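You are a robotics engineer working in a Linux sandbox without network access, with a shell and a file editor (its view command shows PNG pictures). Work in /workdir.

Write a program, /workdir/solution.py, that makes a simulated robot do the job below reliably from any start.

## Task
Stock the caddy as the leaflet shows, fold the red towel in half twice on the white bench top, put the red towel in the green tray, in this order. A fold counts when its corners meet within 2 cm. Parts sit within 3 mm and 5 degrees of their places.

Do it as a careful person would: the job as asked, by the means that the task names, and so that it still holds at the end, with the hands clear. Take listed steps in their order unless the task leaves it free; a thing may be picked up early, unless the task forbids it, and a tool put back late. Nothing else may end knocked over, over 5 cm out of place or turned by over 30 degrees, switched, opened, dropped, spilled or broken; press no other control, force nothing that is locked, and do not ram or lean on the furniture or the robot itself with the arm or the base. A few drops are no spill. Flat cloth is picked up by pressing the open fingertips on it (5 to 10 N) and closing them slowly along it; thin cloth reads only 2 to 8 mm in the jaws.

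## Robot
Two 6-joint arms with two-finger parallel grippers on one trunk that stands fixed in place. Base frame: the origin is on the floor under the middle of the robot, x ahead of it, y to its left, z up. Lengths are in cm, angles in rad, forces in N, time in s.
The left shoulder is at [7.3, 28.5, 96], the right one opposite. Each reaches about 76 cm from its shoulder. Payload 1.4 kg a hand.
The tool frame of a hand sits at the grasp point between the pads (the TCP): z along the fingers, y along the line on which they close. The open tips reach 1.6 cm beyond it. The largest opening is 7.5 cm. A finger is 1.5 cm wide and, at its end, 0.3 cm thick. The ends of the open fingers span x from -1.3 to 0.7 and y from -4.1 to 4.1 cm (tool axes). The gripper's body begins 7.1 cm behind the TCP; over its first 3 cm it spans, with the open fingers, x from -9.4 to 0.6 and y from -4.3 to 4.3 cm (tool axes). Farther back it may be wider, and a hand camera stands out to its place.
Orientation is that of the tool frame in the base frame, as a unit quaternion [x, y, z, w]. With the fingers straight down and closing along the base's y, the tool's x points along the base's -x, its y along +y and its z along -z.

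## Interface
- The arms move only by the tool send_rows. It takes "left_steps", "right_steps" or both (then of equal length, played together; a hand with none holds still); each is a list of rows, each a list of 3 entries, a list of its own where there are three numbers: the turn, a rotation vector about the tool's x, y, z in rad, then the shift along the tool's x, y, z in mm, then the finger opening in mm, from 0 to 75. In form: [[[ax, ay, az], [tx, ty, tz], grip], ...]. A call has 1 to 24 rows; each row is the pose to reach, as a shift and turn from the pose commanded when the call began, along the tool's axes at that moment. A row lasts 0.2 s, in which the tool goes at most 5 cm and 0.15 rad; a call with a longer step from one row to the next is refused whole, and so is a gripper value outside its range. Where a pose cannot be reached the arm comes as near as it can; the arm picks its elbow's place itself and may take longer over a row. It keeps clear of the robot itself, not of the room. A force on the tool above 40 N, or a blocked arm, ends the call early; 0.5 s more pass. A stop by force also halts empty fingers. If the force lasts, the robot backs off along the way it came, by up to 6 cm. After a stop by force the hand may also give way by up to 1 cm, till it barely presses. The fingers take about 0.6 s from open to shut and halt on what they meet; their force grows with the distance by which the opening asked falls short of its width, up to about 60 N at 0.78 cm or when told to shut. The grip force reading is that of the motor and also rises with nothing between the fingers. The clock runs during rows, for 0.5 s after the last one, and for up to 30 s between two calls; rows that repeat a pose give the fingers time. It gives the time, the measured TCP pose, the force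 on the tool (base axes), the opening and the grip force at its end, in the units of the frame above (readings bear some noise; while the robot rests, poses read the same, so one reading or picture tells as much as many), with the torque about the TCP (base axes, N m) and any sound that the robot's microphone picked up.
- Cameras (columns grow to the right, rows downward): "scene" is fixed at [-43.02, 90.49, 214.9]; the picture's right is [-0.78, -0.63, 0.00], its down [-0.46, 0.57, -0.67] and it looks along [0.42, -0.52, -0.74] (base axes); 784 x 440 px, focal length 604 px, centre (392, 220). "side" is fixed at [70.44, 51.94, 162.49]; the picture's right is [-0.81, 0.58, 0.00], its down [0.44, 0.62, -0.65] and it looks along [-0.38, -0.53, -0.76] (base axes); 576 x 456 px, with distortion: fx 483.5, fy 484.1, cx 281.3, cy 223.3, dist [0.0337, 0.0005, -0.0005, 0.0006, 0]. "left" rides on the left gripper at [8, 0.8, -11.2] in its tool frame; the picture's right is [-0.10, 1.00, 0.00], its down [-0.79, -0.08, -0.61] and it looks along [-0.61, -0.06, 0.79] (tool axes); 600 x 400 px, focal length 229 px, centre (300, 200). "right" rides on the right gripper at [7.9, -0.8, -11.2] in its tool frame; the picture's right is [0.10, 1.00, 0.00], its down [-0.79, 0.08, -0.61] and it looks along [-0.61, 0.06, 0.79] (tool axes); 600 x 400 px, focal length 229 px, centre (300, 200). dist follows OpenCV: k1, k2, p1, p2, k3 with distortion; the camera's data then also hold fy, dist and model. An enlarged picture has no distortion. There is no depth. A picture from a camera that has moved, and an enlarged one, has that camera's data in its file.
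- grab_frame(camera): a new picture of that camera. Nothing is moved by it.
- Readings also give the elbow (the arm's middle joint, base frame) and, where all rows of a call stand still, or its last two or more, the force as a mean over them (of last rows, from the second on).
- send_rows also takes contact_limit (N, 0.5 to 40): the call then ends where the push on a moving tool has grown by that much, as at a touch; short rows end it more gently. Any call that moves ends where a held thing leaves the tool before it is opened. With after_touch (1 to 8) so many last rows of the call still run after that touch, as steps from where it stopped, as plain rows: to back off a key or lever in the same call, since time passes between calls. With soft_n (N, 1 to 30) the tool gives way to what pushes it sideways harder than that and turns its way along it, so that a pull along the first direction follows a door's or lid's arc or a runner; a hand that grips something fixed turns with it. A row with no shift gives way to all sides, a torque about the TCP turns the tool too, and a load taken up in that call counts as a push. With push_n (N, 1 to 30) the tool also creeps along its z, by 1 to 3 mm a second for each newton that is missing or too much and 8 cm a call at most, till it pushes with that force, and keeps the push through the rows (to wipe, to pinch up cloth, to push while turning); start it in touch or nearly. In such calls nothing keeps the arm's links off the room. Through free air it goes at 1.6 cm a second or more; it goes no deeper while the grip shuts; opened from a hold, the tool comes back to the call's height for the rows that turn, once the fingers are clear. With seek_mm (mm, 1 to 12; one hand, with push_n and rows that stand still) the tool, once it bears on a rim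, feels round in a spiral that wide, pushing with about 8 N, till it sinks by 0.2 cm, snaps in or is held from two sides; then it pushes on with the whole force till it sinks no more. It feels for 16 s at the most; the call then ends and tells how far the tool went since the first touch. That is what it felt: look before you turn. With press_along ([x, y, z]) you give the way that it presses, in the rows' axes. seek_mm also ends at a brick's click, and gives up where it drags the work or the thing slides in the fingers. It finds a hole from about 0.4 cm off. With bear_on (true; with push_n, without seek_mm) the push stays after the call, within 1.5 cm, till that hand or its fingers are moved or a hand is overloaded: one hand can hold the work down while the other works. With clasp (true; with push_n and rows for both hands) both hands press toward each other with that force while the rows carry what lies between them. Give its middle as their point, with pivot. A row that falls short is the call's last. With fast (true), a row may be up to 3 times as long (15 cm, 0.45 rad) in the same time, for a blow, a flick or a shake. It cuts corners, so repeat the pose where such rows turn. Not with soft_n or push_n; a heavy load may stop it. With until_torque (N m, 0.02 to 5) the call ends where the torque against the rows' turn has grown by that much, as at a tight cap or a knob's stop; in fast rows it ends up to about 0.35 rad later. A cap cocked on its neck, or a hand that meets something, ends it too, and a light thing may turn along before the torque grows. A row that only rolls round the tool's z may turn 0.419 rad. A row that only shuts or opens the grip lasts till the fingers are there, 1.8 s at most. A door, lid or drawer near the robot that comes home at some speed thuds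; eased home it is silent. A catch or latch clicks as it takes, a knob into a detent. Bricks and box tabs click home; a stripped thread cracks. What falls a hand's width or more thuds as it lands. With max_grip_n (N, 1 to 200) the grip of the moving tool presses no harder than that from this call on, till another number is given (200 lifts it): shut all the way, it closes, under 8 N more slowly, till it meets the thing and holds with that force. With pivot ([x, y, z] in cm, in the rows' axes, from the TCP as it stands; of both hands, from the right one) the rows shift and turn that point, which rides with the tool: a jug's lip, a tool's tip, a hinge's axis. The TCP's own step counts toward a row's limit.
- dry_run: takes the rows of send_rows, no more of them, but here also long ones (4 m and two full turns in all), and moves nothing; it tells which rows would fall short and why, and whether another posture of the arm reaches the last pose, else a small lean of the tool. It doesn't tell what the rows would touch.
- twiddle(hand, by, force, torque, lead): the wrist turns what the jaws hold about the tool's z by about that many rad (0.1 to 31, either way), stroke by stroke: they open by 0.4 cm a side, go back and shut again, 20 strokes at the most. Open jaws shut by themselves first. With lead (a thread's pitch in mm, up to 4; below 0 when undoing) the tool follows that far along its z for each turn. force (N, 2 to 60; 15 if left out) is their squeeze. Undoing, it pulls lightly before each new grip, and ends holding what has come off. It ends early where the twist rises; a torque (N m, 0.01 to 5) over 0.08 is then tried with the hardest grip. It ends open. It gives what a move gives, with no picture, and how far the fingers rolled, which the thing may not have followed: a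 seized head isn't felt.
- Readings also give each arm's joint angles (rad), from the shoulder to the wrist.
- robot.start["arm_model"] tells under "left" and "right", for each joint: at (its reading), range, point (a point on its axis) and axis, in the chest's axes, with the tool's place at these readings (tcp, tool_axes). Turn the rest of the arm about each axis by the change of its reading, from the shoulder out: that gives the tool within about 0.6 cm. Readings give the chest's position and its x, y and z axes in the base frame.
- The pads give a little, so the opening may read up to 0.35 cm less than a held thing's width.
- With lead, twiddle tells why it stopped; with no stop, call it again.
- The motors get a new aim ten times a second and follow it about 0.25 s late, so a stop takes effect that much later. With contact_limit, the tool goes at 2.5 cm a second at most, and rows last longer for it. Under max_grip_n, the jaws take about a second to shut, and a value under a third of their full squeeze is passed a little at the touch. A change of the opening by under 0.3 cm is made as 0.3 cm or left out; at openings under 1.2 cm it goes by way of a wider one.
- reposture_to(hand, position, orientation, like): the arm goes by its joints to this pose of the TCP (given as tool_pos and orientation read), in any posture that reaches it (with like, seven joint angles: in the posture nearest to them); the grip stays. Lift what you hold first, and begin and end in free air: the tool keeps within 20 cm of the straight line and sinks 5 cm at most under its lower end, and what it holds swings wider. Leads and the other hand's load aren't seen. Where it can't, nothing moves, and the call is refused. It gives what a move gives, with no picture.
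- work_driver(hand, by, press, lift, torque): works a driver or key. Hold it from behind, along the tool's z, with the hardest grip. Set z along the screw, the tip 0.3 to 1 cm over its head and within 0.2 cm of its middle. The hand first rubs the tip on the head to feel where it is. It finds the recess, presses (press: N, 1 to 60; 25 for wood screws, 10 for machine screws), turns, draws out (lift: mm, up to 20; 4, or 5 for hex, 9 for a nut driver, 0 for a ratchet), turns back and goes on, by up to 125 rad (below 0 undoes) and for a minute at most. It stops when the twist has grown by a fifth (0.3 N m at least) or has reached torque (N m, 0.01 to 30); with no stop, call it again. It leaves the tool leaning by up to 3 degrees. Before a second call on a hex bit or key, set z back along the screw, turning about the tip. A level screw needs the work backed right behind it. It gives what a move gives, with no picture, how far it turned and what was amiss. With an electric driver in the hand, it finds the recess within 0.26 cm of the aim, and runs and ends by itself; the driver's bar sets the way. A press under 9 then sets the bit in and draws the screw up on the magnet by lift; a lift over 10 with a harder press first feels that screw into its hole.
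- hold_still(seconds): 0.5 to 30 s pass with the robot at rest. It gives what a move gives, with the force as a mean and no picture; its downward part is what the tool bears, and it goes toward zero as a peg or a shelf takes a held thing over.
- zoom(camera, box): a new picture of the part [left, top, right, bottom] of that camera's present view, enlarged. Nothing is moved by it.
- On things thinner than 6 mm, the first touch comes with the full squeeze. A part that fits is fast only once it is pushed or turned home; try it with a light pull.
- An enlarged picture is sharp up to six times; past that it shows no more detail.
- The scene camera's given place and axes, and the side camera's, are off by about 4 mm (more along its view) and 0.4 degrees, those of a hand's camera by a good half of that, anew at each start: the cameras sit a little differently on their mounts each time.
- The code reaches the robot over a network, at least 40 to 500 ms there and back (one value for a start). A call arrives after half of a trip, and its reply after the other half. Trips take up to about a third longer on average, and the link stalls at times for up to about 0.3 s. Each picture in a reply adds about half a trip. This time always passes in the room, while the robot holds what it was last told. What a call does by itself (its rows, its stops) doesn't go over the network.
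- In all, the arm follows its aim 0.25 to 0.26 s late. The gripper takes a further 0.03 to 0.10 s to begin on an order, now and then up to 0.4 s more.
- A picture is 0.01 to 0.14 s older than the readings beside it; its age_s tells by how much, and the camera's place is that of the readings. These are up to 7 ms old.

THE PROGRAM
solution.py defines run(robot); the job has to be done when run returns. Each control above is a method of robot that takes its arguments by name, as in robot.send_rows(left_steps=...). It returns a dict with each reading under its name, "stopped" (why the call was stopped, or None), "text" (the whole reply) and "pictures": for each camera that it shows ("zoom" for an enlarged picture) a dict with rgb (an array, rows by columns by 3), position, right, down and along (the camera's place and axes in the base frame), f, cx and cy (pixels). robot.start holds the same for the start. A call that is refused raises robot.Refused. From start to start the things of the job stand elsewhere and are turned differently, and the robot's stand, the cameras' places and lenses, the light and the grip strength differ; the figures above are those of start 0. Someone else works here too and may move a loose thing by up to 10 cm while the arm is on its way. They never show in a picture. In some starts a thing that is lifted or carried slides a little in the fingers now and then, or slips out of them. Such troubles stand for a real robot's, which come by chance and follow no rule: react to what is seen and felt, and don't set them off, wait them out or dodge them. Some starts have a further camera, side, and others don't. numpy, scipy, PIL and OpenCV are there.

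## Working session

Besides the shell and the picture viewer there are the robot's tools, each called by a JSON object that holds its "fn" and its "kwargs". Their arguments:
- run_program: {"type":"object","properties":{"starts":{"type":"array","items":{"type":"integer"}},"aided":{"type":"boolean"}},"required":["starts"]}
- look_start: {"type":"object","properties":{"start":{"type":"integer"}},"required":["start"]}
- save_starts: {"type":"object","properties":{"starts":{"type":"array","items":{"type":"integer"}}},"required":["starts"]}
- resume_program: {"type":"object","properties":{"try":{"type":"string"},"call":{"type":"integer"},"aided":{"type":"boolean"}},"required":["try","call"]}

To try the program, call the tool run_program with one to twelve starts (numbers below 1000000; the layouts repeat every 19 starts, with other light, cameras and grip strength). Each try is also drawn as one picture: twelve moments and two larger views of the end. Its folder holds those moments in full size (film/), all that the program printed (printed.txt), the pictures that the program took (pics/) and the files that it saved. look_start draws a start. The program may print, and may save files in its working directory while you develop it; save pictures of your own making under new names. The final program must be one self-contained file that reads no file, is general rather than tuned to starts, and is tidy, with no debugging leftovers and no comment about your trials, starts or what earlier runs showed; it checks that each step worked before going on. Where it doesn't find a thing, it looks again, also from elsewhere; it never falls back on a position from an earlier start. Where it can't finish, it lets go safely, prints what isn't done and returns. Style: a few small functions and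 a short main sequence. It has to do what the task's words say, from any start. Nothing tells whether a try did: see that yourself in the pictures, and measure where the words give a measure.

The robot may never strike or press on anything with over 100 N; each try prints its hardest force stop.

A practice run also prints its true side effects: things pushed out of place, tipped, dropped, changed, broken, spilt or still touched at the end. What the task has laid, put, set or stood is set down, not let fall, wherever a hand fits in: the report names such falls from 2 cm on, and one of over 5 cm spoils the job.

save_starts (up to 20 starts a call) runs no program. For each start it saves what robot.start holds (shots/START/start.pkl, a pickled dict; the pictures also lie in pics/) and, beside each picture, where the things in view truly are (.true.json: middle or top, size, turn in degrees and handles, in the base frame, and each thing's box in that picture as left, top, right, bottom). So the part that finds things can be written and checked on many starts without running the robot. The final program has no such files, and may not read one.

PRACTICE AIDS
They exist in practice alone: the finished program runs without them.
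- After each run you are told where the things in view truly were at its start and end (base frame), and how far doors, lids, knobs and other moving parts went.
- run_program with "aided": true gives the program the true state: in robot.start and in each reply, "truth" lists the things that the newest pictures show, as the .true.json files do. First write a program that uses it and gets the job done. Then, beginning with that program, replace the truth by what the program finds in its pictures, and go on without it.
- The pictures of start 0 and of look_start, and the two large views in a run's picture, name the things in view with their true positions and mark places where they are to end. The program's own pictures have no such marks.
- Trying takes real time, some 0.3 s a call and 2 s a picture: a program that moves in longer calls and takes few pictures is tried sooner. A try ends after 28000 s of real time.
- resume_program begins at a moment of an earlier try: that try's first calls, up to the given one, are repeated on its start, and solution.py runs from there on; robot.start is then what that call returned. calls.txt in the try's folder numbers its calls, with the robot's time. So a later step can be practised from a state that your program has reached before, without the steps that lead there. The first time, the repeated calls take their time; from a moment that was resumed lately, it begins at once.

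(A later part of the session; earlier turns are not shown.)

```bash
cd /workdir; cat src/i_cloth.py dev/e7.py dev/vw.py dev/mock.py
```

```text
# ---------------------------------------------------------------- handling cloth

def jaws(hand, xy, lift, yaw, lean=0.0, most=60):
    """The tool pose with the fingertips over a place, as upright as reach and the robot's body allow; None if there is none."""
    tip = np.array([*xy[:2], BENCH + lift])
    for tilt in sorted(range(-16, most + 1, 2), key=lambda tilt: abs(tilt - 4)):
        T = tool((0, 0, 0), yaw, tilt, lean)
        T = shifted(T, tip + UP * 0.6 * abs(np.sin(np.radians(tilt))) - apply(T, (0, 0, 1.6)))
        if reachable(hand, T) and min(gap(apply(T, hand_points(hand, 4)), *box).min() for box in (PLATE, POST[hand])) > 2.5:
            return T
    return None


def fingertips(hand, xy, lift, yaw, lean=0.0):
    """The same, with the yaw giving way toward the arm's own direction where it must."""
    toward = (bearing(hand, xy) - yaw + 180) % 360 - 180
    for share in np.arange(0, 1.01, 0.1):
        T = jaws(hand, xy, lift, yaw + share * toward, lean * (1 - share), 70 if abs(toward) * (1 - share) < 35 else 40)
        if T is not None:
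            return T
    raise Failed(f"{np.round(xy)} is out of the {hand} hand's reach")


def tips(rig, hand):
    return apply(rig.at(hand), (0, 0, 1.6))


def hover(rig, spots, opening, lift=6):
    """Bring each hand's open fingers over its spot, given as a place and a yaw."""
    for hand in spots:
        rig.opening[hand] = opening
    if any(norm(tips(rig, hand)[:2] - xy) > 6 for hand, (xy, _) in spots.items()):
        travel(rig, {hand: fingertips(hand, xy, 19, yaw) for hand, (xy, yaw) in spots.items()})
    rig.move({hand: [fingertips(hand, xy, lift, yaw)] for hand, (xy, yaw) in spots.items()}, 15)


def pinch(rig, spots, opening, depth=1.8):
    """Press the fingertips on the cloth, close them along it and lift a little. Tells whether each hand holds some."""
    for lift in (2.0, -depth):
        rig.move({hand: [fingertips(hand, xy, lift, yaw)] for hand, (xy, yaw) in spots.items()}, 7)
    if rig.grip(spots, [*np.arange(opening - 0.5, 0.9, -0.5), 0], max_grip_n=200):
        rig.move({hand: [shifted(rig.at(hand), -UP * depth)] for hand in spots}, 10)
        rig.grip(spots, [0])
    rig.move({hand: [shifted(rig.at(hand), UP * (depth + 2.5))] for hand in spots}, 7)
    return all(rig.width(hand) > 0.13 for hand in spots)


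def let_go(rig, hands, opening=3.0, back=(0, 0)):
    rig.grip(hands, list(np.linspace(0, opening, 4)[1:]))
    rig.move({hand: [within_reach(hand, shifted(rig.at(hand), [*back, 4]))] for hand in hands}, 6)
    rise(rig, hands)


def holding(hand, xy, lift, yaw, lean=0.0):
    """A tool pose for carrying cloth, with the fingertips over a place."""
    tip, T = np.array([*xy[:2], BENCH + lift]), tool((0, 0, 0), yaw, 4, lean)
    try:
        return within_reach(hand, shifted(T, tip - apply(T, (0, 0, 1.6))), pivot=tip)
    except Failed:
        return fingertips(hand, xy, lift, yaw, lean)


def side_by_side(spots, opening):
    """The two hands' spots, with the yaws turned toward each other no more than leaves room between the hands."""
    common = heading(spots["left"][0] - spots["right"][0]) - 90
    for share in np.arange(1, -0.35, -0.1):
        new = {hand: (xy, common + share * ((yaw - common + 180) % 360 - 180)) for hand, (xy, yaw) in spots.items()}
        a, b = (apply(fingertips(hand, xy, 0, yaw), hand_points(hand, opening)) for hand, (xy, yaw) in new.items())
        if norm(a[:, None] - b, axis=2).min() > 3.5:
            break
    return new


def astride(hand, edge, inward, lean, opening, depth, lift):
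    """The tool pose that leans toward an edge of cloth, with its lower fingertip that deep under the edge."""
    across = np.r_[inward * np.cos(np.radians(lean)), np.sin(np.radians(lean))]
    middle = np.r_[edge + inward * depth, lift] + across * (opening / 2 + 0.3)
    return fingertips(hand, middle[:2], middle[2], heading(inward) + 90 * SIDE[hand], -SIDE[hand] * lean)


def scoop(rig, hand, edge, inward, lean, opening=6.0):
    """Slide one finger under an edge and close the other on top of it, so that the layers keep their places."""
    def at(*where):
        return astride(hand, edge, inward, lean, *where)

    rig.opening[hand] = opening
    travel(rig, {hand: at(opening, -2, 19)})
    for depth, lift, speed in ((-2, 2, 12), (-1.5, -0.7, 5), (0.5, -0.1, 4)):
        rig.move({hand: [at(opening, depth, lift)]}, speed)
    openings = [*np.arange(opening - 0.7, 1.3, -0.7)]
    ways = [(at(w, 0.5 + 0.3 * (opening - w), 0) - at(opening, 0.5, 0))[:3, 3] for w in [opening] + openings + openings[-1:]]
    rig.send({hand: [shifted(rig.read(hand), way) for way in ways]}, openings + [0], max_grip_n=200)
    rig.grip([hand], [0])


def unhand(rig, hand, outward):
    """Let go of an edge that has been laid down, leaving the finger on the cloth's side where it is."""
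    T = rig.read(hand)
    across = T[:3, 1] * np.sign(T[:2, 1] @ outward)
    way = np.r_[across[:2], abs(across[2])] / 2
    rig.send({hand: [shifted(T, way * w) for w in (0, 0.3, 1.2, 2.2, 2.2)]}, [1.3, 2.2, 3.2, 3.2])
    rig.move({hand: [within_reach(hand, shifted(rig.at(hand), [*(outward * far), up])) for far, up in ((2, 1.2), (3.5, 5))]}, 6)
    rise(rig, [hand])
def corners(rig):
    t=[t for t in rig.now['truth'] if t['name']=='red towel']
    if t: rig.tw=t[0]
    return apply(rig.off,rig.tw['own_corners'])
def report(rig,tag,cams=()):
    C=corners(rig);rig.tag=tag;rig.extra=dict(off=rig.off)
    for c in cams:
        if c in rig.lenses: rig.look(c,None if c in SIDE else grid([C[:,0].min()-14,C[:,0].max()+14],[C[:,1].min()-20,C[:,1].max()+20],[74,max([80]+[tips(rig,h)[2] for h in SIDE if rig.width(h)<2.5])]).reshape(-1,3))
    C=corners(rig);rig.say(tag,'w',rig.width('left'),rig.width('right'),' | '.join(' '.join('%.1f'%v for v in c) for c in C),rig.tw['lies_open'],rig.tw['top_z'],'tips',*[tips(rig,h).round(1) for h in SIDE if rig.width(h)<2.5])
    return C
def overview(rig,tag,m=None,hands=SIDE):
    C=corners(rig);m=np.array([(C[:,0].min()+C[:,0].max())/2,C[:,1].mean(),74]) if m is None else np.r_[m,74]
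    for h in SIDE: rig.opening[h]=7.5
    P={h:viewpoint(h,m+[0,SIDE[h]*10*(len(hands)-1),0],0,8,103 if len(hands)>1 else 101) if h in hands else parked(h) for h in SIDE}
    travel(rig,P);return report(rig,tag,(*hands,'side'))
def lay_path(L,lam,drag=1.):
    return [(L+2+5*drag,L+3,0),(L+1+3*drag,L-1,0),(L-3,L-5,.3*lam),(L*.42,L*.36,.7*lam),(2.5,3.2,lam),(0,1.6,lam)]
def spread_of(C): return max(norm((a-b)[:2]) for a in C for b in C)
def x_spread(rig,B,var,C,first):
    yc=B[1]+1;x0=max(B[0]-33,27);Y={'left':-45,'right':45}
    def both(x,z,w,lean=0): return {h:fingertips(h,(x,yc+SIDE[h]*w/2),z,Y[h],SIDE[h]*lean) for h in SIDE}
    def run_(L,speed=11): return rig.move({h:[l[h] for l in L] for h in SIDE},speed)
    m=np.array(apply(rig.off,rig.tw['centre']));sp={}
    for h,k,ins in (('left',0,1.0 if first else 1.6),('right',3,1.6)):
        d=unit((m-C[k])[:2]);sp[h]=(C[k][:2]+ins*d,np.clip(heading(d),-50,50))
    sp=side_by_side(sp,3.8);hover(rig,sp,3.8);report(rig,'over',SIDE if first else ())
    ok=pinch(rig,sp,3.8);report(rig,'pinched')
    if not ok: let_go(rig,SIDE);return overview(rig,'start')
    (a,ya),(b,yb)=sp.values();u=unit(a-b);w=max(27,norm(a-b)-2);c=np.array([max((a+b)[0]/2,x0+6),yc]);yaw=dict(left=ya,right=yb)
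    run_([{h:fingertips(h,sp[h][0],8,yaw[h]) for h in SIDE},{h:fingertips(h,c+SIDE[h]*u*w/2,17,yaw[h]) for h in SIDE},both(x0+8,31,max(33,w))])
    for k in range(7):
        a=norm(tips(rig,'left')-tips(rig,'right'));run_([both(x0+8,31,a+1.4)],5);b=norm(tips(rig,'left')-tips(rig,'right'))
        if b-a<.7 or b>38.2: break
    w=b-.5;run_([both(x0+8,31,b-1.2)],5);report(rig,'hang1',('side',))
    xt=min(B[0]+2,66);xe=max(24,B[0]-34)
    run_([both(xt+2,30.5,w)]);run_([both(xt-4,26,w),both(xe+20,20,w),both(xe+10,9.5,w),both(xe+3.5,3,w),both(xe,1,w)]);report(rig,'laid1')
    let_go(rig,SIDE,3,(-1.5,0));return overview(rig,'flat1')
def is_flat(rig,C): return rig.tw['lies_open']>.94 and min(norm((C[0]-C[1])[:2]),norm((C[2]-C[3])[:2]))>27.5 and norm((C[1]-C[2])[:2])>40.5
def x_fold1(rig,B,var,C):
    yc=B[1]+(2.5 if var['k']=='R' else -2);xB=max(B[0]-33,29.5)
    def both(x,z,w,lean=0): return {h:fingertips(h,(x,yc+SIDE[h]*w/2),z,-90*SIDE[h],SIDE[h]*lean) for h in SIDE}
    def run_(L,speed=11): return rig.move({h:[l[h] for l in L] for h in SIDE},speed)
    u=unit((C[1]-C[2])[:2]);v=np.array([u[1],-u[0]])
    E={'left':C[1,:2]-14.6*v,'right':C[2,:2]-14.6*v}
    G={h:(E[h]-SIDE[h]*u*1.8+var['sh']*v,heading(-SIDE[h]*u)) for h in SIDE};w=norm(E['left']-E['right'])-3.6
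    hover(rig,G,4.5);pinch(rig,G,4.5);report(rig,'lift2')
    xm=(E['left'][0]+E['right'][0])/2;run_([both(xm,8,w),both(xm,17,w)],8);report(rig,'hang2')
    run_([both(xB+1+d,z,w,l) for d,z,l in lay_path(13,30)],9);report(rig,'fold1 held')
    let_go(rig,SIDE,4.5,(-4,0))
    C=overview(rig,'fold1',(xB+7,yc));rig.say('F1',var['sh'],(C[0]-C[1]).round(1),(C[3]-C[2]).round(1));return C
def x_fold2(rig,B,var,C):
    R_=var['k']=='R';h,o=('right','left') if R_ else ('left','right');off=var['off']
    L=C[:2].mean(0)[:2];R=C[2:].mean(0)[:2];u=unit(L-R);v=np.array([u[1],-u[0]]);D=B[1]+(-2 if R_ else 6)
    edge=(R if R_ else L)-off*v;inward=-SIDE[h]*u;x=edge[0]
    things={n:seat(rig,n) for n in POCKETS}
    for lam in (var['lam'],35,30,25,20):
        if not R_ or clearance(rig,astride(h,edge,inward,lam,6,-2,0),6,things)>1.2: break
    travel(rig,{o:viewpoint(o,np.array([x+3,D+(3 if R_ else -3),74]),0,22,104) if R_ else parked(o)})
    scoop(rig,h,edge,inward,lam);rig.say('scoop',lam,edge);report(rig,'pinch3',(h,))
    p=tips(rig,h)[:2];l0=-SIDE[h]*lam
    if R_:
        rig.move({h:[holding(h,(x,y),z,0,l0*f) for y,z,f in ((p[1]+1,5,1),(p[1]+3,14,.6),(p[1]-1,23,.2),(D-23.5,26,0))]},8)
    else:
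        rig.move({h:[holding(h,(x,y),z,0,l0*f) for y,z,f in ((p[1]-1,5,1),(p[1]-8,22,1),(D+4,44,1),(D+7,44,1))]},10);report(rig,'hang3',('side',))
        rig.move({h:[holding(h,(x,y),z,0,l0*f) for y,z,f in ((D+4,39,1),(D-6,32,.6),(D-23.5,26,0))]},9)
    C=report(rig,'drag3',('side',o) if R_ else ('side',))
    K=C[:2] if R_ else C[2:];G=K.mean(0)[:2]-[off,0]
    le=-var['le'];dl=var['dl']
    P=[(22,18,0),(15,15.5,.3),(9,11,.6),(4.8,6,.9),(dl+.5,2.8,1)]
    rig.move({h:[holding(h,G-[0,d],z,0,le*f) for d,z,f in P]},8);C=report(rig,'near3',('side',o,h) if R_ else ('side',h))
    K=C[:2] if R_ else C[2:];G=K.mean(0)[:2]-[off,0]
    rig.move({h:[holding(h,G-[0,dl],1.9,0,le)]},4);report(rig,'fold2 held')
    unhand(rig,h,np.array([0,1.]));report(rig,'unhand3')
    C=overview(rig,'fold2',G-[0,10]);rig.say('F2 %.1f'%spread_of(C),var['k'],(C-C.mean(0)).round(1).tolist());return C
def x_transfer(rig,B,var,C):
    off,lam=var['t'];h='left';travel(rig,{'right':parked('right')})
    G=np.array([C[:,0].mean()-off,C[:,1].max()-.3]);scoop(rig,h,G,np.array([0,-1.]),lam,7)
    report(rig,'pinch4',(h,));p=tips(rig,h)[:2]
    rig.move({h:[holding(h,p-[0,d_],z,0,-lam*f) for d_,z,f in ((1,5,.8),(7,13,.4),(13,27,0))]},8)
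    report(rig,'lift4',('side',))
    tr=B[:2]+[-17,36];a2=ray(180);E=tr+[-9.3,7.3-off]
    P=[holding(h,E-a2*d,z+.4,90,-l) for d,z,l in [(21.5,26,0),(21,20,0)]+lay_path(19,28,.2)[2:]]
    rig.move({h:[holding(h,(tips(rig,h)[:2]+tr+[10,0])/2,27,45)]+P[:1]},12);report(rig,'hang5')
    rig.move({h:P[1:]},8);report(rig,'tray held',('side',))
    rig.grip([h],[1.3,2.2,3.2]);rig.move({h:[within_reach(h,shifted(rig.at(h),[-1.5,0,4]))]},6);rise(rig,[h])
    C=overview(rig,'end',tr,['left']);rig.say('END %.1f'%spread_of(C),(C-C.mean(0)).round(1).tolist(),'K',C.mean(0)[:2]-tr)
def x_towel(rig,s,var):
    B=apply(rig.off,[*TAB[s]['B'],74]);C=overview(rig,'start')
    for k in range(3):
        C=x_spread(rig,B,var,C,k==0)
        if is_flat(rig,C): break
    C=x_fold1(rig,B,var,C);C=x_fold2(rig,B,var,C);x_transfer(rig,B,var,C)
ST=[18,2,0,15,9,12,14,7,3,4,6,8]
def VAR(s):
    i=ST.index(s%19)
    return dict(k='RRL'[i%3],sh=[.4,.8][i%2],off=[7.3,5][i//2%2],lam=[50,38][i//6],le=30,dl=2.,t=[(6,35),(6,50)][i//3%2])
def run(robot):
    rig=Rig(robot);s=layout(robot)
    try:
        rig.tag='find';find_caddy(rig);rig.tag='cal';calibrate(rig)
        rig.off=rig.caddy()@inv(standing(np.add(TAB[s]['B'],[-8.5,-37.5]),0,77));rig.say('layout',s,VAR(s),rig.off[:2,3])
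        try: stock_caddy(rig);rig.say('STOCKED')
        except Failed as e: rig.say('FAILED',e)
        travel(rig,{'right':parked('right')});x_towel(rig,s,VAR(s))
    except Exception: rig.say(traceback.format_exc())
from lib import *
import sys
def views(run):
    out=[]
    with open(glob.glob(f'/workdir/runs/{run}')[0]+'/views.pkl','rb') as f:
        while True:
            try: out.append(pickle.load(f))
            except EOFError: return out
def img(e): return cv2.imdecode(e['png'],1)
def mkview(e):
    v=View(e['cam'],dict(e['pic'],rgb=img(e)),e['T'],e['white'])
    if e['cam'] in SIDE: v.hide_hand(inv(e['mounts'][e['cam']]),e['now'][e['cam']+'_width'])
    return v
def tile(i,label,H=300):
    h,w=i.shape[:2]
    if w>1.5*h: i=i[:,(w-int(1.5*h))//2:][:,:int(1.5*h)]
    i=cv2.resize(i,(int(i.shape[1]*H/h),H),interpolation=cv2.INTER_AREA).copy();cv2.putText(i,label,(5,16),0,.5,(255,255,0),1);return i
if __name__=='__main__':
    ims=[]
    for run in sys.argv[1].split(','):
        for e in views(run):
            n,tag,cam=e['n'],e['tag'],e['cam'];name=e['extra'].get('name')
            if eval(sys.argv[2]): ims.append(tile(img(e),f"{run.split('t')[-1]}:{n} {cam} {tag}",int(sys.argv[4]) if len(sys.argv)>4 else 260))
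    sheet(ims,int(sys.argv[3]) if len(sys.argv)>3 else 4,'/workdir/v/a.png');print(len(ims))
import sys,os,pickle,json,numpy as np
from scipy.spatial.transform import Rotation
from util import load,truth
G={};exec(compile(open('/workdir/solution.py').read(),'solution.py','exec'),G)
pose,inv,SIDE=G['pose'],np.linalg.inv,G['SIDE']
class Mock:
    class Refused(Exception): pass
    def __init__(s,k):
        s.start=load(k);s.start['truth']=truth(k,'side')+truth(k);s.r={a:b for a,b in s.start.items() if a!='pictures'};s.t=0
        s.T={h:pose(s.r[h+'_tool_pos'],Rotation.from_quat(s.r[h+'_orientation']).as_matrix()) for h in SIDE}
        s.m={h:inv(s.T[h])@G['camera_pose'](s.start['pictures'][h]) for h in SIDE}
    def send_rows(s,**k):
        for h in SIDE:
            if h+'_steps' in k:
                R=k[h+'_steps'];assert 1<=len(R)<=24;p=s.T[h];A=p
                for rv,t,g in R:
                    T=A@pose(np.array(t)/10,rv);d=G['twist'](inv(p)@T);p=T
                    assert np.linalg.norm(d[:3])<=.15 and np.linalg.norm(d[3:])<=5 and 0<=g<=75,(d,g)
                    q=G['joints'](h,T)
                    if not((q>G['JOINT_LOW']-[0,.08,.2,.05,.1,.08]).all() and (q<G['JOINT_HIGH']+[0,.05,.2,.05,.1,.08]).all()): print('  !!limit',h,T[:3,3].round(1),q.round(2))
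                s.T[h]=T;s.r[h+'_tool_pos']=T[:3,3].tolist();s.r[h+'_orientation']=Rotation.from_matrix(T[:3,:3]).as_quat().tolist();s.r[h+'_width']=g/10 or s.r.get('fakew',0);n=len(R)
        s.t+=.5+.2*n;s.r.update(t=s.t,stopped=None,text='');return dict(s.r)
    def pic(s,c):
        p=dict(s.start['pictures'][c])
        if c in SIDE: T=s.T[c]@s.m[c];p.update(position=T[:3,3],right=T[:3,0],down=T[:3,1],along=T[:3,2])
        return p
    def hold_still(s,seconds): return dict(s.r)
    def dry_run(s,**k): return dict(text='')
    def grab_frame(s,camera): return dict(pictures={camera:s.pic(camera)})
    def zoom(s,camera,box):
        h,w=s.start['pictures'][camera]['rgb'].shape[:2];assert 0<=box[0]<box[2]<=w and 0<=box[1]<box[3]<=h,box
        return dict(pictures={'zoom':s.pic(camera)})
import lib
def fake(k):
    it=lib.true_items(k)
    G['survey']=lambda rig,names:{n:it[n] for n in names}
    G['stands_near']=lambda view,name,T,span:T
    G['sight']=lambda rig,held,filled:held.measure(rig.look('right')) or True
    G['is_seated']=lambda rig,name:G['rise'](rig,['right']) or True
    G['holds']=lambda rig:rig.opening['right']==0
    c0=G.setdefault('c0',G['corners']);B=lib.bench_of(k);x0=max(B[0]-33,27);y=B[1]
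    def corners(rig):
        C=c0(rig);t=rig.tag;var=G['VAR'](k);rig.tw['lies_open']=.99
        xe=max(24,B[0]-34)-1;xB=max(B[0]-33,29.5)
        if t in('flat1','lift2'): return np.array([(xe,y+21.8,74),(xe+29,y+21.8,74),(xe+29,y-19.8,74),(xe,y-19.8,74)])
        x=xB+14.6;yc=y+(2.5 if var['k']=='R' else -2)
        if t in('fold1 held','fold1','over3'): return np.array([(x,yc+20.8,74),(x,yc+20.8,74),(x,yc-20.8,74),(x,yc-20.8,74)])
        if t in('drag3','near3','fold2 held','fold2','over4','end'): return np.array([(x,y+(-2 if var['k']=='R' else 6),74)]*4)
        return C
    tk=G.setdefault('tk',G['take']);G['take']=lambda rig,name,things:(rig.robot.r.update(fakew=G['thickness'](name)),tk(rig,name,things))[1]
    G['corners']=corners;G['stock_caddy']=G['stock_caddy'] if len(sys.argv)>2 else lambda rig:None
    G['calibrate']=lambda rig:None
    G['find_caddy']=lambda rig:rig.reset('caddy',[*(lib.bench_of(k)[:2]+[-8.5,-37.5]),0])
os.makedirs('/tmp/mock',exist_ok=True);os.chdir('/tmp/mock')
for k in eval(sys.argv[1]):
    print('=====',k);fake(k);G['run'](Mock(k));os.system('rm -f views.pkl; grep -v "^.[0-9 p]*. [a-z0-9 ]* w \\|F1\\|F2\\|END" log.txt|cut -c1-200; rm -f log.txt')
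```

```bash
cd /workdir/runs; for s in 21 27 31 34 19 25 28; do echo "== $s"; grep -h "layout\|F1\|F2\|END\|FAILED\|BLOCKED\|PUTBACK\|Error" 012_start$s/log.txt | cut -c1-220; done; ls 012_start34; head -c 1500 012_start34/printed.txt
```

```text
== 21
[49 57 p11] layout 2 {'k': 'R', 'sh': 0.8, 'off': 7.3, 'lam': 50, 'le': 30, 'dl': 2.0, 't': (6, 35)} [-0.12 -0.04]
[262 303 p38] PUTBACK horn
[786 1521 p99] F1 0.8 [ 1.8 -0.1 -0.8] [ 1.7 -0.2 -0.4]
[809 1578 p102] BLOCKED drag3 x_fold2 x_towel
[814 1589 p105] BLOCKED near3 x_fold2 x_towel
[816 1593 p105] BLOCKED fold2 held unhand x_fold2
[817 1593 p105] BLOCKED fold2 held rise unhand
[818 1594 p105] BLOCKED unhand3 rise travel
[831 1606 p108] F2 31.2 R [[4.1, 8.7, -0.5], [2.9, 7.3, 0.2], [0.6, 4.3, 1.0], [-7.5, -20.3, -0.8]]
[870 1670 p113] END 37.4 [[-5.8, 13.9, -0.4], [-8.0, 13.8, 0.4], [4.9, -8.2, 0.7], [9.0, -19.5, -0.8]] K [ 3.08 -5.02]
== 27
[45 60 p11] layout 3 {'k': 'L', 'sh': 0.4, 'off': 7.3, 'lam': 38, 'le': 30, 'dl': 2.0, 't': (6, 35)} [-0.64 -0.16]
[294 360 p38] PUTBACK horn
[755 1338 p94] F1 0.4 [-0.6  0.6 -0.6] [ 0.2  0.5 -0.5]
[803 1505 p102] F2 20.6 L [[2.1, -13.2, -0.1], [-1.1, 3.4, 0.2], [2.2, 3.2, 0.1], [-3.3, 6.7, -0.1]]
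[851 1658 p107] END 20.1 [[13.4, 3.1, -0.2], [-3.3, -1.0, 1.6], [-4.4, 1.4, -0.7], [-5.6, -3.5, -0.8]] K [-5.86  5.69]
== 31
[42 59 p11] layout 9 {'k': 'R', 'sh': 0.4, 'off': 7.3, 'lam': 50, 'le': 30, 'dl': 2.0, 't': (6, 50)} [-0.36  0.11]
[576 1166 p73] F1 0.4 [ 1.1  0.  -1.5] [ 1.4 -0.5 -0.5]
[612 1305 p79] BLOCKED fold2 held unhand x_fold2
[614 1310 p79] BLOCKED fold2 held rise unhand
[615 1317 p79] BLOCKED unhand3 rise travel
[630 1353 p82] F2 27.1 R [[3.9, 6.7, -0.9], [2.9, 5.9, 0.5], [1.3, 4.8, 0.8], [-8.1, -17.5, -0.4]]
[680 1576 p87] END 25.5 [[2.2, -8.3, -0.2], [-13.3, 6.9, -1.0], [1.7, 6.4, -1.8], [9.4, -4.9, 3.0]] K [4.78 1.5 ]
== 34
[38 48 p11] layout 15 {'k': 'R', 'sh': 0.8, 'off': 5, 'lam': 50, 'le': 30, 'dl': 2.0, 't': (6, 50)} [ 0.25 -0.09]
[87 113 p18] PUTBACK spray
[508 675 p94] FAILED the blue thing is not in its pocket
[691 1462 p111] BLOCKED hang2 run_ x_fold1
[697 1482 p114] F1 0.8 [-6.5  1.1  0. ] [-3.3 -0.7 -0.3]
[733 1599 p120] BLOCKED fold2 held rise unhand
[734 1601 p120] BLOCKED unhand3 rise travel
[749 1619 p123] F2 29.0 R [[3.3, 5.6, -0.5], [9.0, 6.6, -0.6], [-12.4, -13.1, -0.6], [0.0, 0.9, 1.7]]
[788 1666 p128] END 29.0 [[3.3, 5.6, -0.5], [9.0, 6.6, -0.6], [-12.4, -13.1, -0.6], [0.0, 0.9, 1.7]] K [ -1.42 -41.  ]
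== 19
[35 46 p11] layout 3 {'k': 'L', 'sh': 0.4, 'off': 7.3, 'lam': 38, 'le': 30, 'dl': 2.0, 't': (6, 35)} [-4.07 -4.76]
[374 484 p71] BLOCKED start travel hover
[391 502 p71] BLOCKED start travel travel
[391 504 p71] BLOCKED start hover x_fold1
[392 505 p71] BLOCKED start pinch x_fold1
[393 506 p71] BLOCKED start pinch x_fold1
[398 512 p71] BLOCKED lift2 run_ x_fold1
[401 515 p71] BLOCKED hang2 run_ x_fold1
[408 526 p74] F1 0.4 [-14.8   1.    0. ] [-25.  -10.4  -3.2]
[451 574 p82] F2 27.1 L [[-10.2, 7.0, -0.8], [4.6, 6.0, -0.8], [15.3, -1.3, 2.4], [-9.7, -11.7, -0.8]]
[493 629 p87] END 27.3 [[-10.3, 7.1, -0.8], [4.7, 6.1, -0.8], [15.3, -1.2, 2.4], [-9.7, -12.0, -0.8]] K [  0.04 -42.33]
== 25
[30 46 p11] layout 12 {'k': 'L', 'sh': 0.8, 'off': 7.3, 'lam': 50, 'le': 30, 'dl': 2.0, 't': (6, 50)} [-9.96 -0.09]
== 28
[40 55 p11] layout 18 {'k': 'R', 'sh': 0.4, 'off': 7.3, 'lam': 50, 'le': 30, 'dl': 2.0, 't': (6, 35)} [15.26 -0.21]
[346 453 p45] PUTBACK yellow
[565 871 p75] BLOCKED over pinch x_spread
calls.txt
film
film.png
log.txt
pics
printed.txt
solution.py
views.pkl
```

```bash
cd /workdir/runs; grep -n -A22 "take blue" 012_start34/log.txt | cut -c1-250 | head -50; cat ../dev/lib.py ../dev/util.py
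```

```text
46:[377 492 p52] take blue False 4.36 0.0 moved [1.32 0.34] tilt 21
47-[405 533 p61] survey {'blue': [47.7, -22.1], 'green': [47.6, -47.2], 'pink': [40.3, -26.4]}
48-[413 543 p63] LOOKAGAIN blue [0.36 0.01]
49:[423 552 p63] take blue False 4.36 0.1 moved [0.36 0.01] tilt 21
50-[447 583 p72] survey {'blue': [47.8, -22.2], 'green': [46.4, -47.5], 'pink': [40.3, -26.4]}
51-[456 595 p74] LOOKAGAIN blue None
52:[456 595 p74] take blue False 4.37 0.0 moved [0. 0.] tilt 12
53-[478 626 p83] survey {'blue': [47.7, -22.1], 'green': [46.4, -47.5], 'pink': [40.3, -26.5]}
54-[486 638 p85] LOOKAGAIN blue None
55:[486 638 p85] take blue False 4.37 0.0 moved [0. 0.] tilt 13
56-[508 675 p94] survey {'blue': [47.7, -22.1], 'green': [46.4, -47.4], 'pink': [40.3, -26.5]}
57-[508 675 p94] FAILED the blue thing is not in its pocket
58-[518 690 p97] start w 7.51 7.47 43.8 9.4 74.3 | 58.0 5.0 74.5 | 67.0 -4.9 76.5 | 40.3 -9.4 74.3 0.36 79.6 tips
59-[522 698 p99] over w 3.8 3.98 43.8 9.4 74.3 | 58.0 5.0 74.5 | 67.0 -4.9 76.5 | 40.3 -9.4 74.3 0.36 79.6 tips
60-[535 764 p99] pinched w 0.59 0.23 43.4 8.4 76.2 | 58.0 5.0 74.5 | 67.0 -5.4 76.4 | 41.5 -8.4 77.5 0.36 79.6 tips [44.1  8.6 75.7] [41.3 -8.1 76. ]
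61-[544 823 p100] hang1 w 0.52 0.23 41.0 17.5 105.4 | 43.1 21.3 83.7 | 46.7 -18.6 79.2 | 41.6 -20.9 106.9 0.15 108.3 tips [ 41.9  17.3 105.2] [ 41.8 -20.7 105.4]
62-[553 869 p100] laid1 w 0.52 0.22 33.0 17.4 75.2 | 57.8 21.9 75.8 | 63.2 -18.7 74.3 | 34.2 -20.8 76.0 0.91 77.6 tips [33.5 17.2 74.9] [ 34.  -20.8  74.5]
63-[570 937 p103] flat1 w 7.49 7.49 32.4 18.7 74.3 | 57.8 21.9 75.8 | 63.2 -18.7 74.3 | 33.9 -21.8 75.0 0.96 77.0 tips
64-[574 940 p103] over w 3.8 3.78 32.4 18.7 74.3 | 57.8 21.9 75.8 | 63.2 -18.7 74.3 | 33.9 -21.8 75.0 0.96 77.0 tips
65-[580 961 p103] STOP stopped in row 5 (right hand): the held thing left the tool; the commanded pose is now the measured one
66-[584 984 p103] pinched w 0.47 0.38 31.8 17.6 77.4 | 57.2 21.9 75.8 | 62.7 -18.8 74.3 | 33.7 -21.8 76.3 0.93 78.6 tips [32.7 16.8 75.9] [ 34.9 -20.4  76.2]
67-[591 1025 p104] hang1 w 0.47 0.32 40.2 18.2 106.3 | 42.9 21.8 85.2 | 42.8 -17.3 77.0 | 40.3 -22.0 105.4 0.14 108.0 tips [ 41.8  17.4 105.3] [ 41.7 -20.7 105.2]
68-[598 1061 p104] STOP stopped in row 11 (right hand): the held thing left the tool; the commanded pose is now the measured one
69-[601 1079 p104] laid1 w 0.47 0.04 32.1 17.9 76.3 | 57.0 21.0 77.7 | 65.8 -15.0 74.3 | 50.1 -12.6 75.8 0.6 78.1 tips [33.  17.3 74.9] [ 33.7 -20.7  75.2]
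70-[618 1133 p107] flat1 w 7.51 7.51 30.5 17.8 75.1 | 57.0 21.0 77.7 | 65.8 -15.0 74.3 | 50.1 -12.6 75.8 0.61 78.1 tips
71-[622 1137 p107] over w 3.8 3.8 30.5 17.8 75.1 | 57.0 21.0 77.7 | 65.8 -15.0 74.3 | 50.1 -12.6 75.8 0.61 78.1 tips
72-[633 1185 p107] pinched w 0.4 0.68 30.3 17.7 77.1 | 56.3 20.9 77.8 | 66.0 -14.9 74.3 | 49.3 -11.8 76.4 0.61 78.6 tips [31.7 17.1 76.1] [ 49.7 -10.8  75.7]
73-[643 1234 p108] hang1 w 0.38 0.67 40.2 18.2 106.0 | 46.6 17.6 83.9 | 43.7 -23.2 84.0 | 41.1 -21.5 105.8 0.18 108.7 tips [ 41.9  17.1 105.4] [ 41.8 -20.4 105.3]
74-[652 1283 p108] laid1 w 0.38 0.65 32.5 18.1 75.6 | 59.0 17.8 75.4 | 54.7 -22.6 77.5 | 33.4 -21.3 75.4 0.77 77.5 tips [33.7 17.1 74.6] [ 33.9 -20.3  74.7]
75-[668 1355 p111] flat1 w 7.51 7.51 31.5 17.5 75.2 | 59.0 17.8 75.4 | 55.0 -22.8 77.0 | 31.9 -21.5 74.9 0.8 77.4 tips
76-[686 1428 p111] lift2 w 0.4 0.4 32.1 18.3 74.4 | 56.6 18.2 75.3 | 53.7 -22.1 76.7 | 32.0 -21.5 74.9 0.76 77.9 tips [45.  17.5 75.9] [ 41.2 -19.8  76. ]
77-[689 1448 p111] hang2 w 0.4 0.4 40.4 19.8 76.9 | 44.7 19.9 79.7 | 43.1 -21.0 77.7 | 42.3 -21.3 77.7 0.15 92.8 tips [42.7 18.3 90.9] [ 42.7 -18.9  91. ]
import glob
from util import load,truth,sheet,pic,pickle,Image,json
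for _f in sorted(glob.glob('/workdir/src/[a-y]_*.py')): exec(compile(open(_f).read(),_f,'exec'))
np.set_printoptions(precision=2,suppress=True,linewidth=170)
def camT(c): return pose(c['position'],Rotation.from_matrix(np.stack([c['right'],c['down'],c['along']],1)).as_matrix())
def bench_of(s): return np.array([t for t in truth(s) if t['name']=='white bench top'][0]['top'])
def draw(view,outline,T,k=1,im=None,col=(0,255,0)):
    if im is None: im=cv2.resize(view.rgb.astype(np.uint8),None,fx=k,fy=k,interpolation=cv2.INTER_CUBIC)
    for c,P,N in outline(apply(inv(T),view.T[:3,3])):
        for p in view.project(apply(T,P[:,0])): cv2.circle(im,tuple(np.clip(np.rint((p*k-.5)*8),-1e6,1e6).astype(int)),6,col if c else (255,255,255),-1,cv2.LINE_AA,3)
    return im
ORDER=['horn','lotion','spray','teal','grey','pink','green','blue','yellow']
def true_items(s):
    """true start places by colour name (union over the cameras' lists)"""
    best=max((truth(s,c) for c in ('scene','side','right','left')),key=lambda T:sum(t['name'].split()[-1] in('horn','bottle','can','block','stick') for t in T))
    T=[t for t in best if t['name'].split()[-1] in('horn','bottle','can','block','stick')]
    assert len(T)==9,s
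    return {n:standing(t['centre'],t['yaw']+90) for n,t in zip(ORDER,T)}
def rd(r,h): return pose(r[h+'_tool_pos'],Rotation.from_quat(r[h+'_orientation']).as_matrix())
class FakeRobot:
    def __init__(s,start): s.start=start
def bounds(name,T,m=0): return hull(name,T,m,-m)
import pickle, json, numpy as np, cv2
from PIL import Image
def load(s): return pickle.load(open(f'/workdir/shots/{s}/start.pkl','rb'))
def truth(s,c='scene'): return json.load(open(f'/workdir/shots/{s}/pics/000_{c}.true.json'))['things']
def sheet(ims, cols, path, w=None):
    H=max(i.shape[0] for i in ims); W=max(i.shape[1] for i in ims)
    rows=(len(ims)+cols-1)//cols
    o=np.zeros((rows*H,cols*W,3),np.uint8)
    for k,i in enumerate(ims):
        if i.ndim==2: i=np.dstack([i]*3)
        r,c=divmod(k,cols); o[r*H:r*H+i.shape[0],c*W:c*W+i.shape[1]]=i
    if w: o=cv2.resize(o,(w,int(o.shape[0]*w/o.shape[1])),interpolation=cv2.INTER_AREA)
    Image.fromarray(o).save(path)
def proj(c,P):
    d=np.asarray(P,float)-c['position'];z=d@c['along']
    x=d@c['right']/z;y=d@c['down']/z
    if 'dist' in c:
        k1,k2,p1,p2,k3=c['dist'];r=x*x+y*y;g=1+k1*r+k2*r*r+k3*r**3
        x,y=x*g+2*p1*x*y+p2*(r+2*x*x),y*g+p1*(r+2*y*y)+2*p2*x*y
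    return np.stack([c['cx']+c['f']*x,c['cy']+c.get('fy',c['f'])*y],-1)
def rect(c,x0,x1,y0,y1,z,res):
    X,Y=np.meshgrid(np.arange(x1,x0,-res),np.arange(y1,y0,-res),indexing='ij')
    uv=proj(c,np.stack([X,Y,X*0+z],-1)).astype(np.float32)-.5
    return cv2.remap(c['rgb'],uv[...,0],uv[...,1],cv2.INTER_CUBIC)
def pic(path):
    c={k:(np.array(v) if isinstance(v,list) else v) for k,v in json.load(open(path+'.json')).items()}
    c['rgb']=np.array(Image.open(path+'.png').convert('RGB'));return c
```

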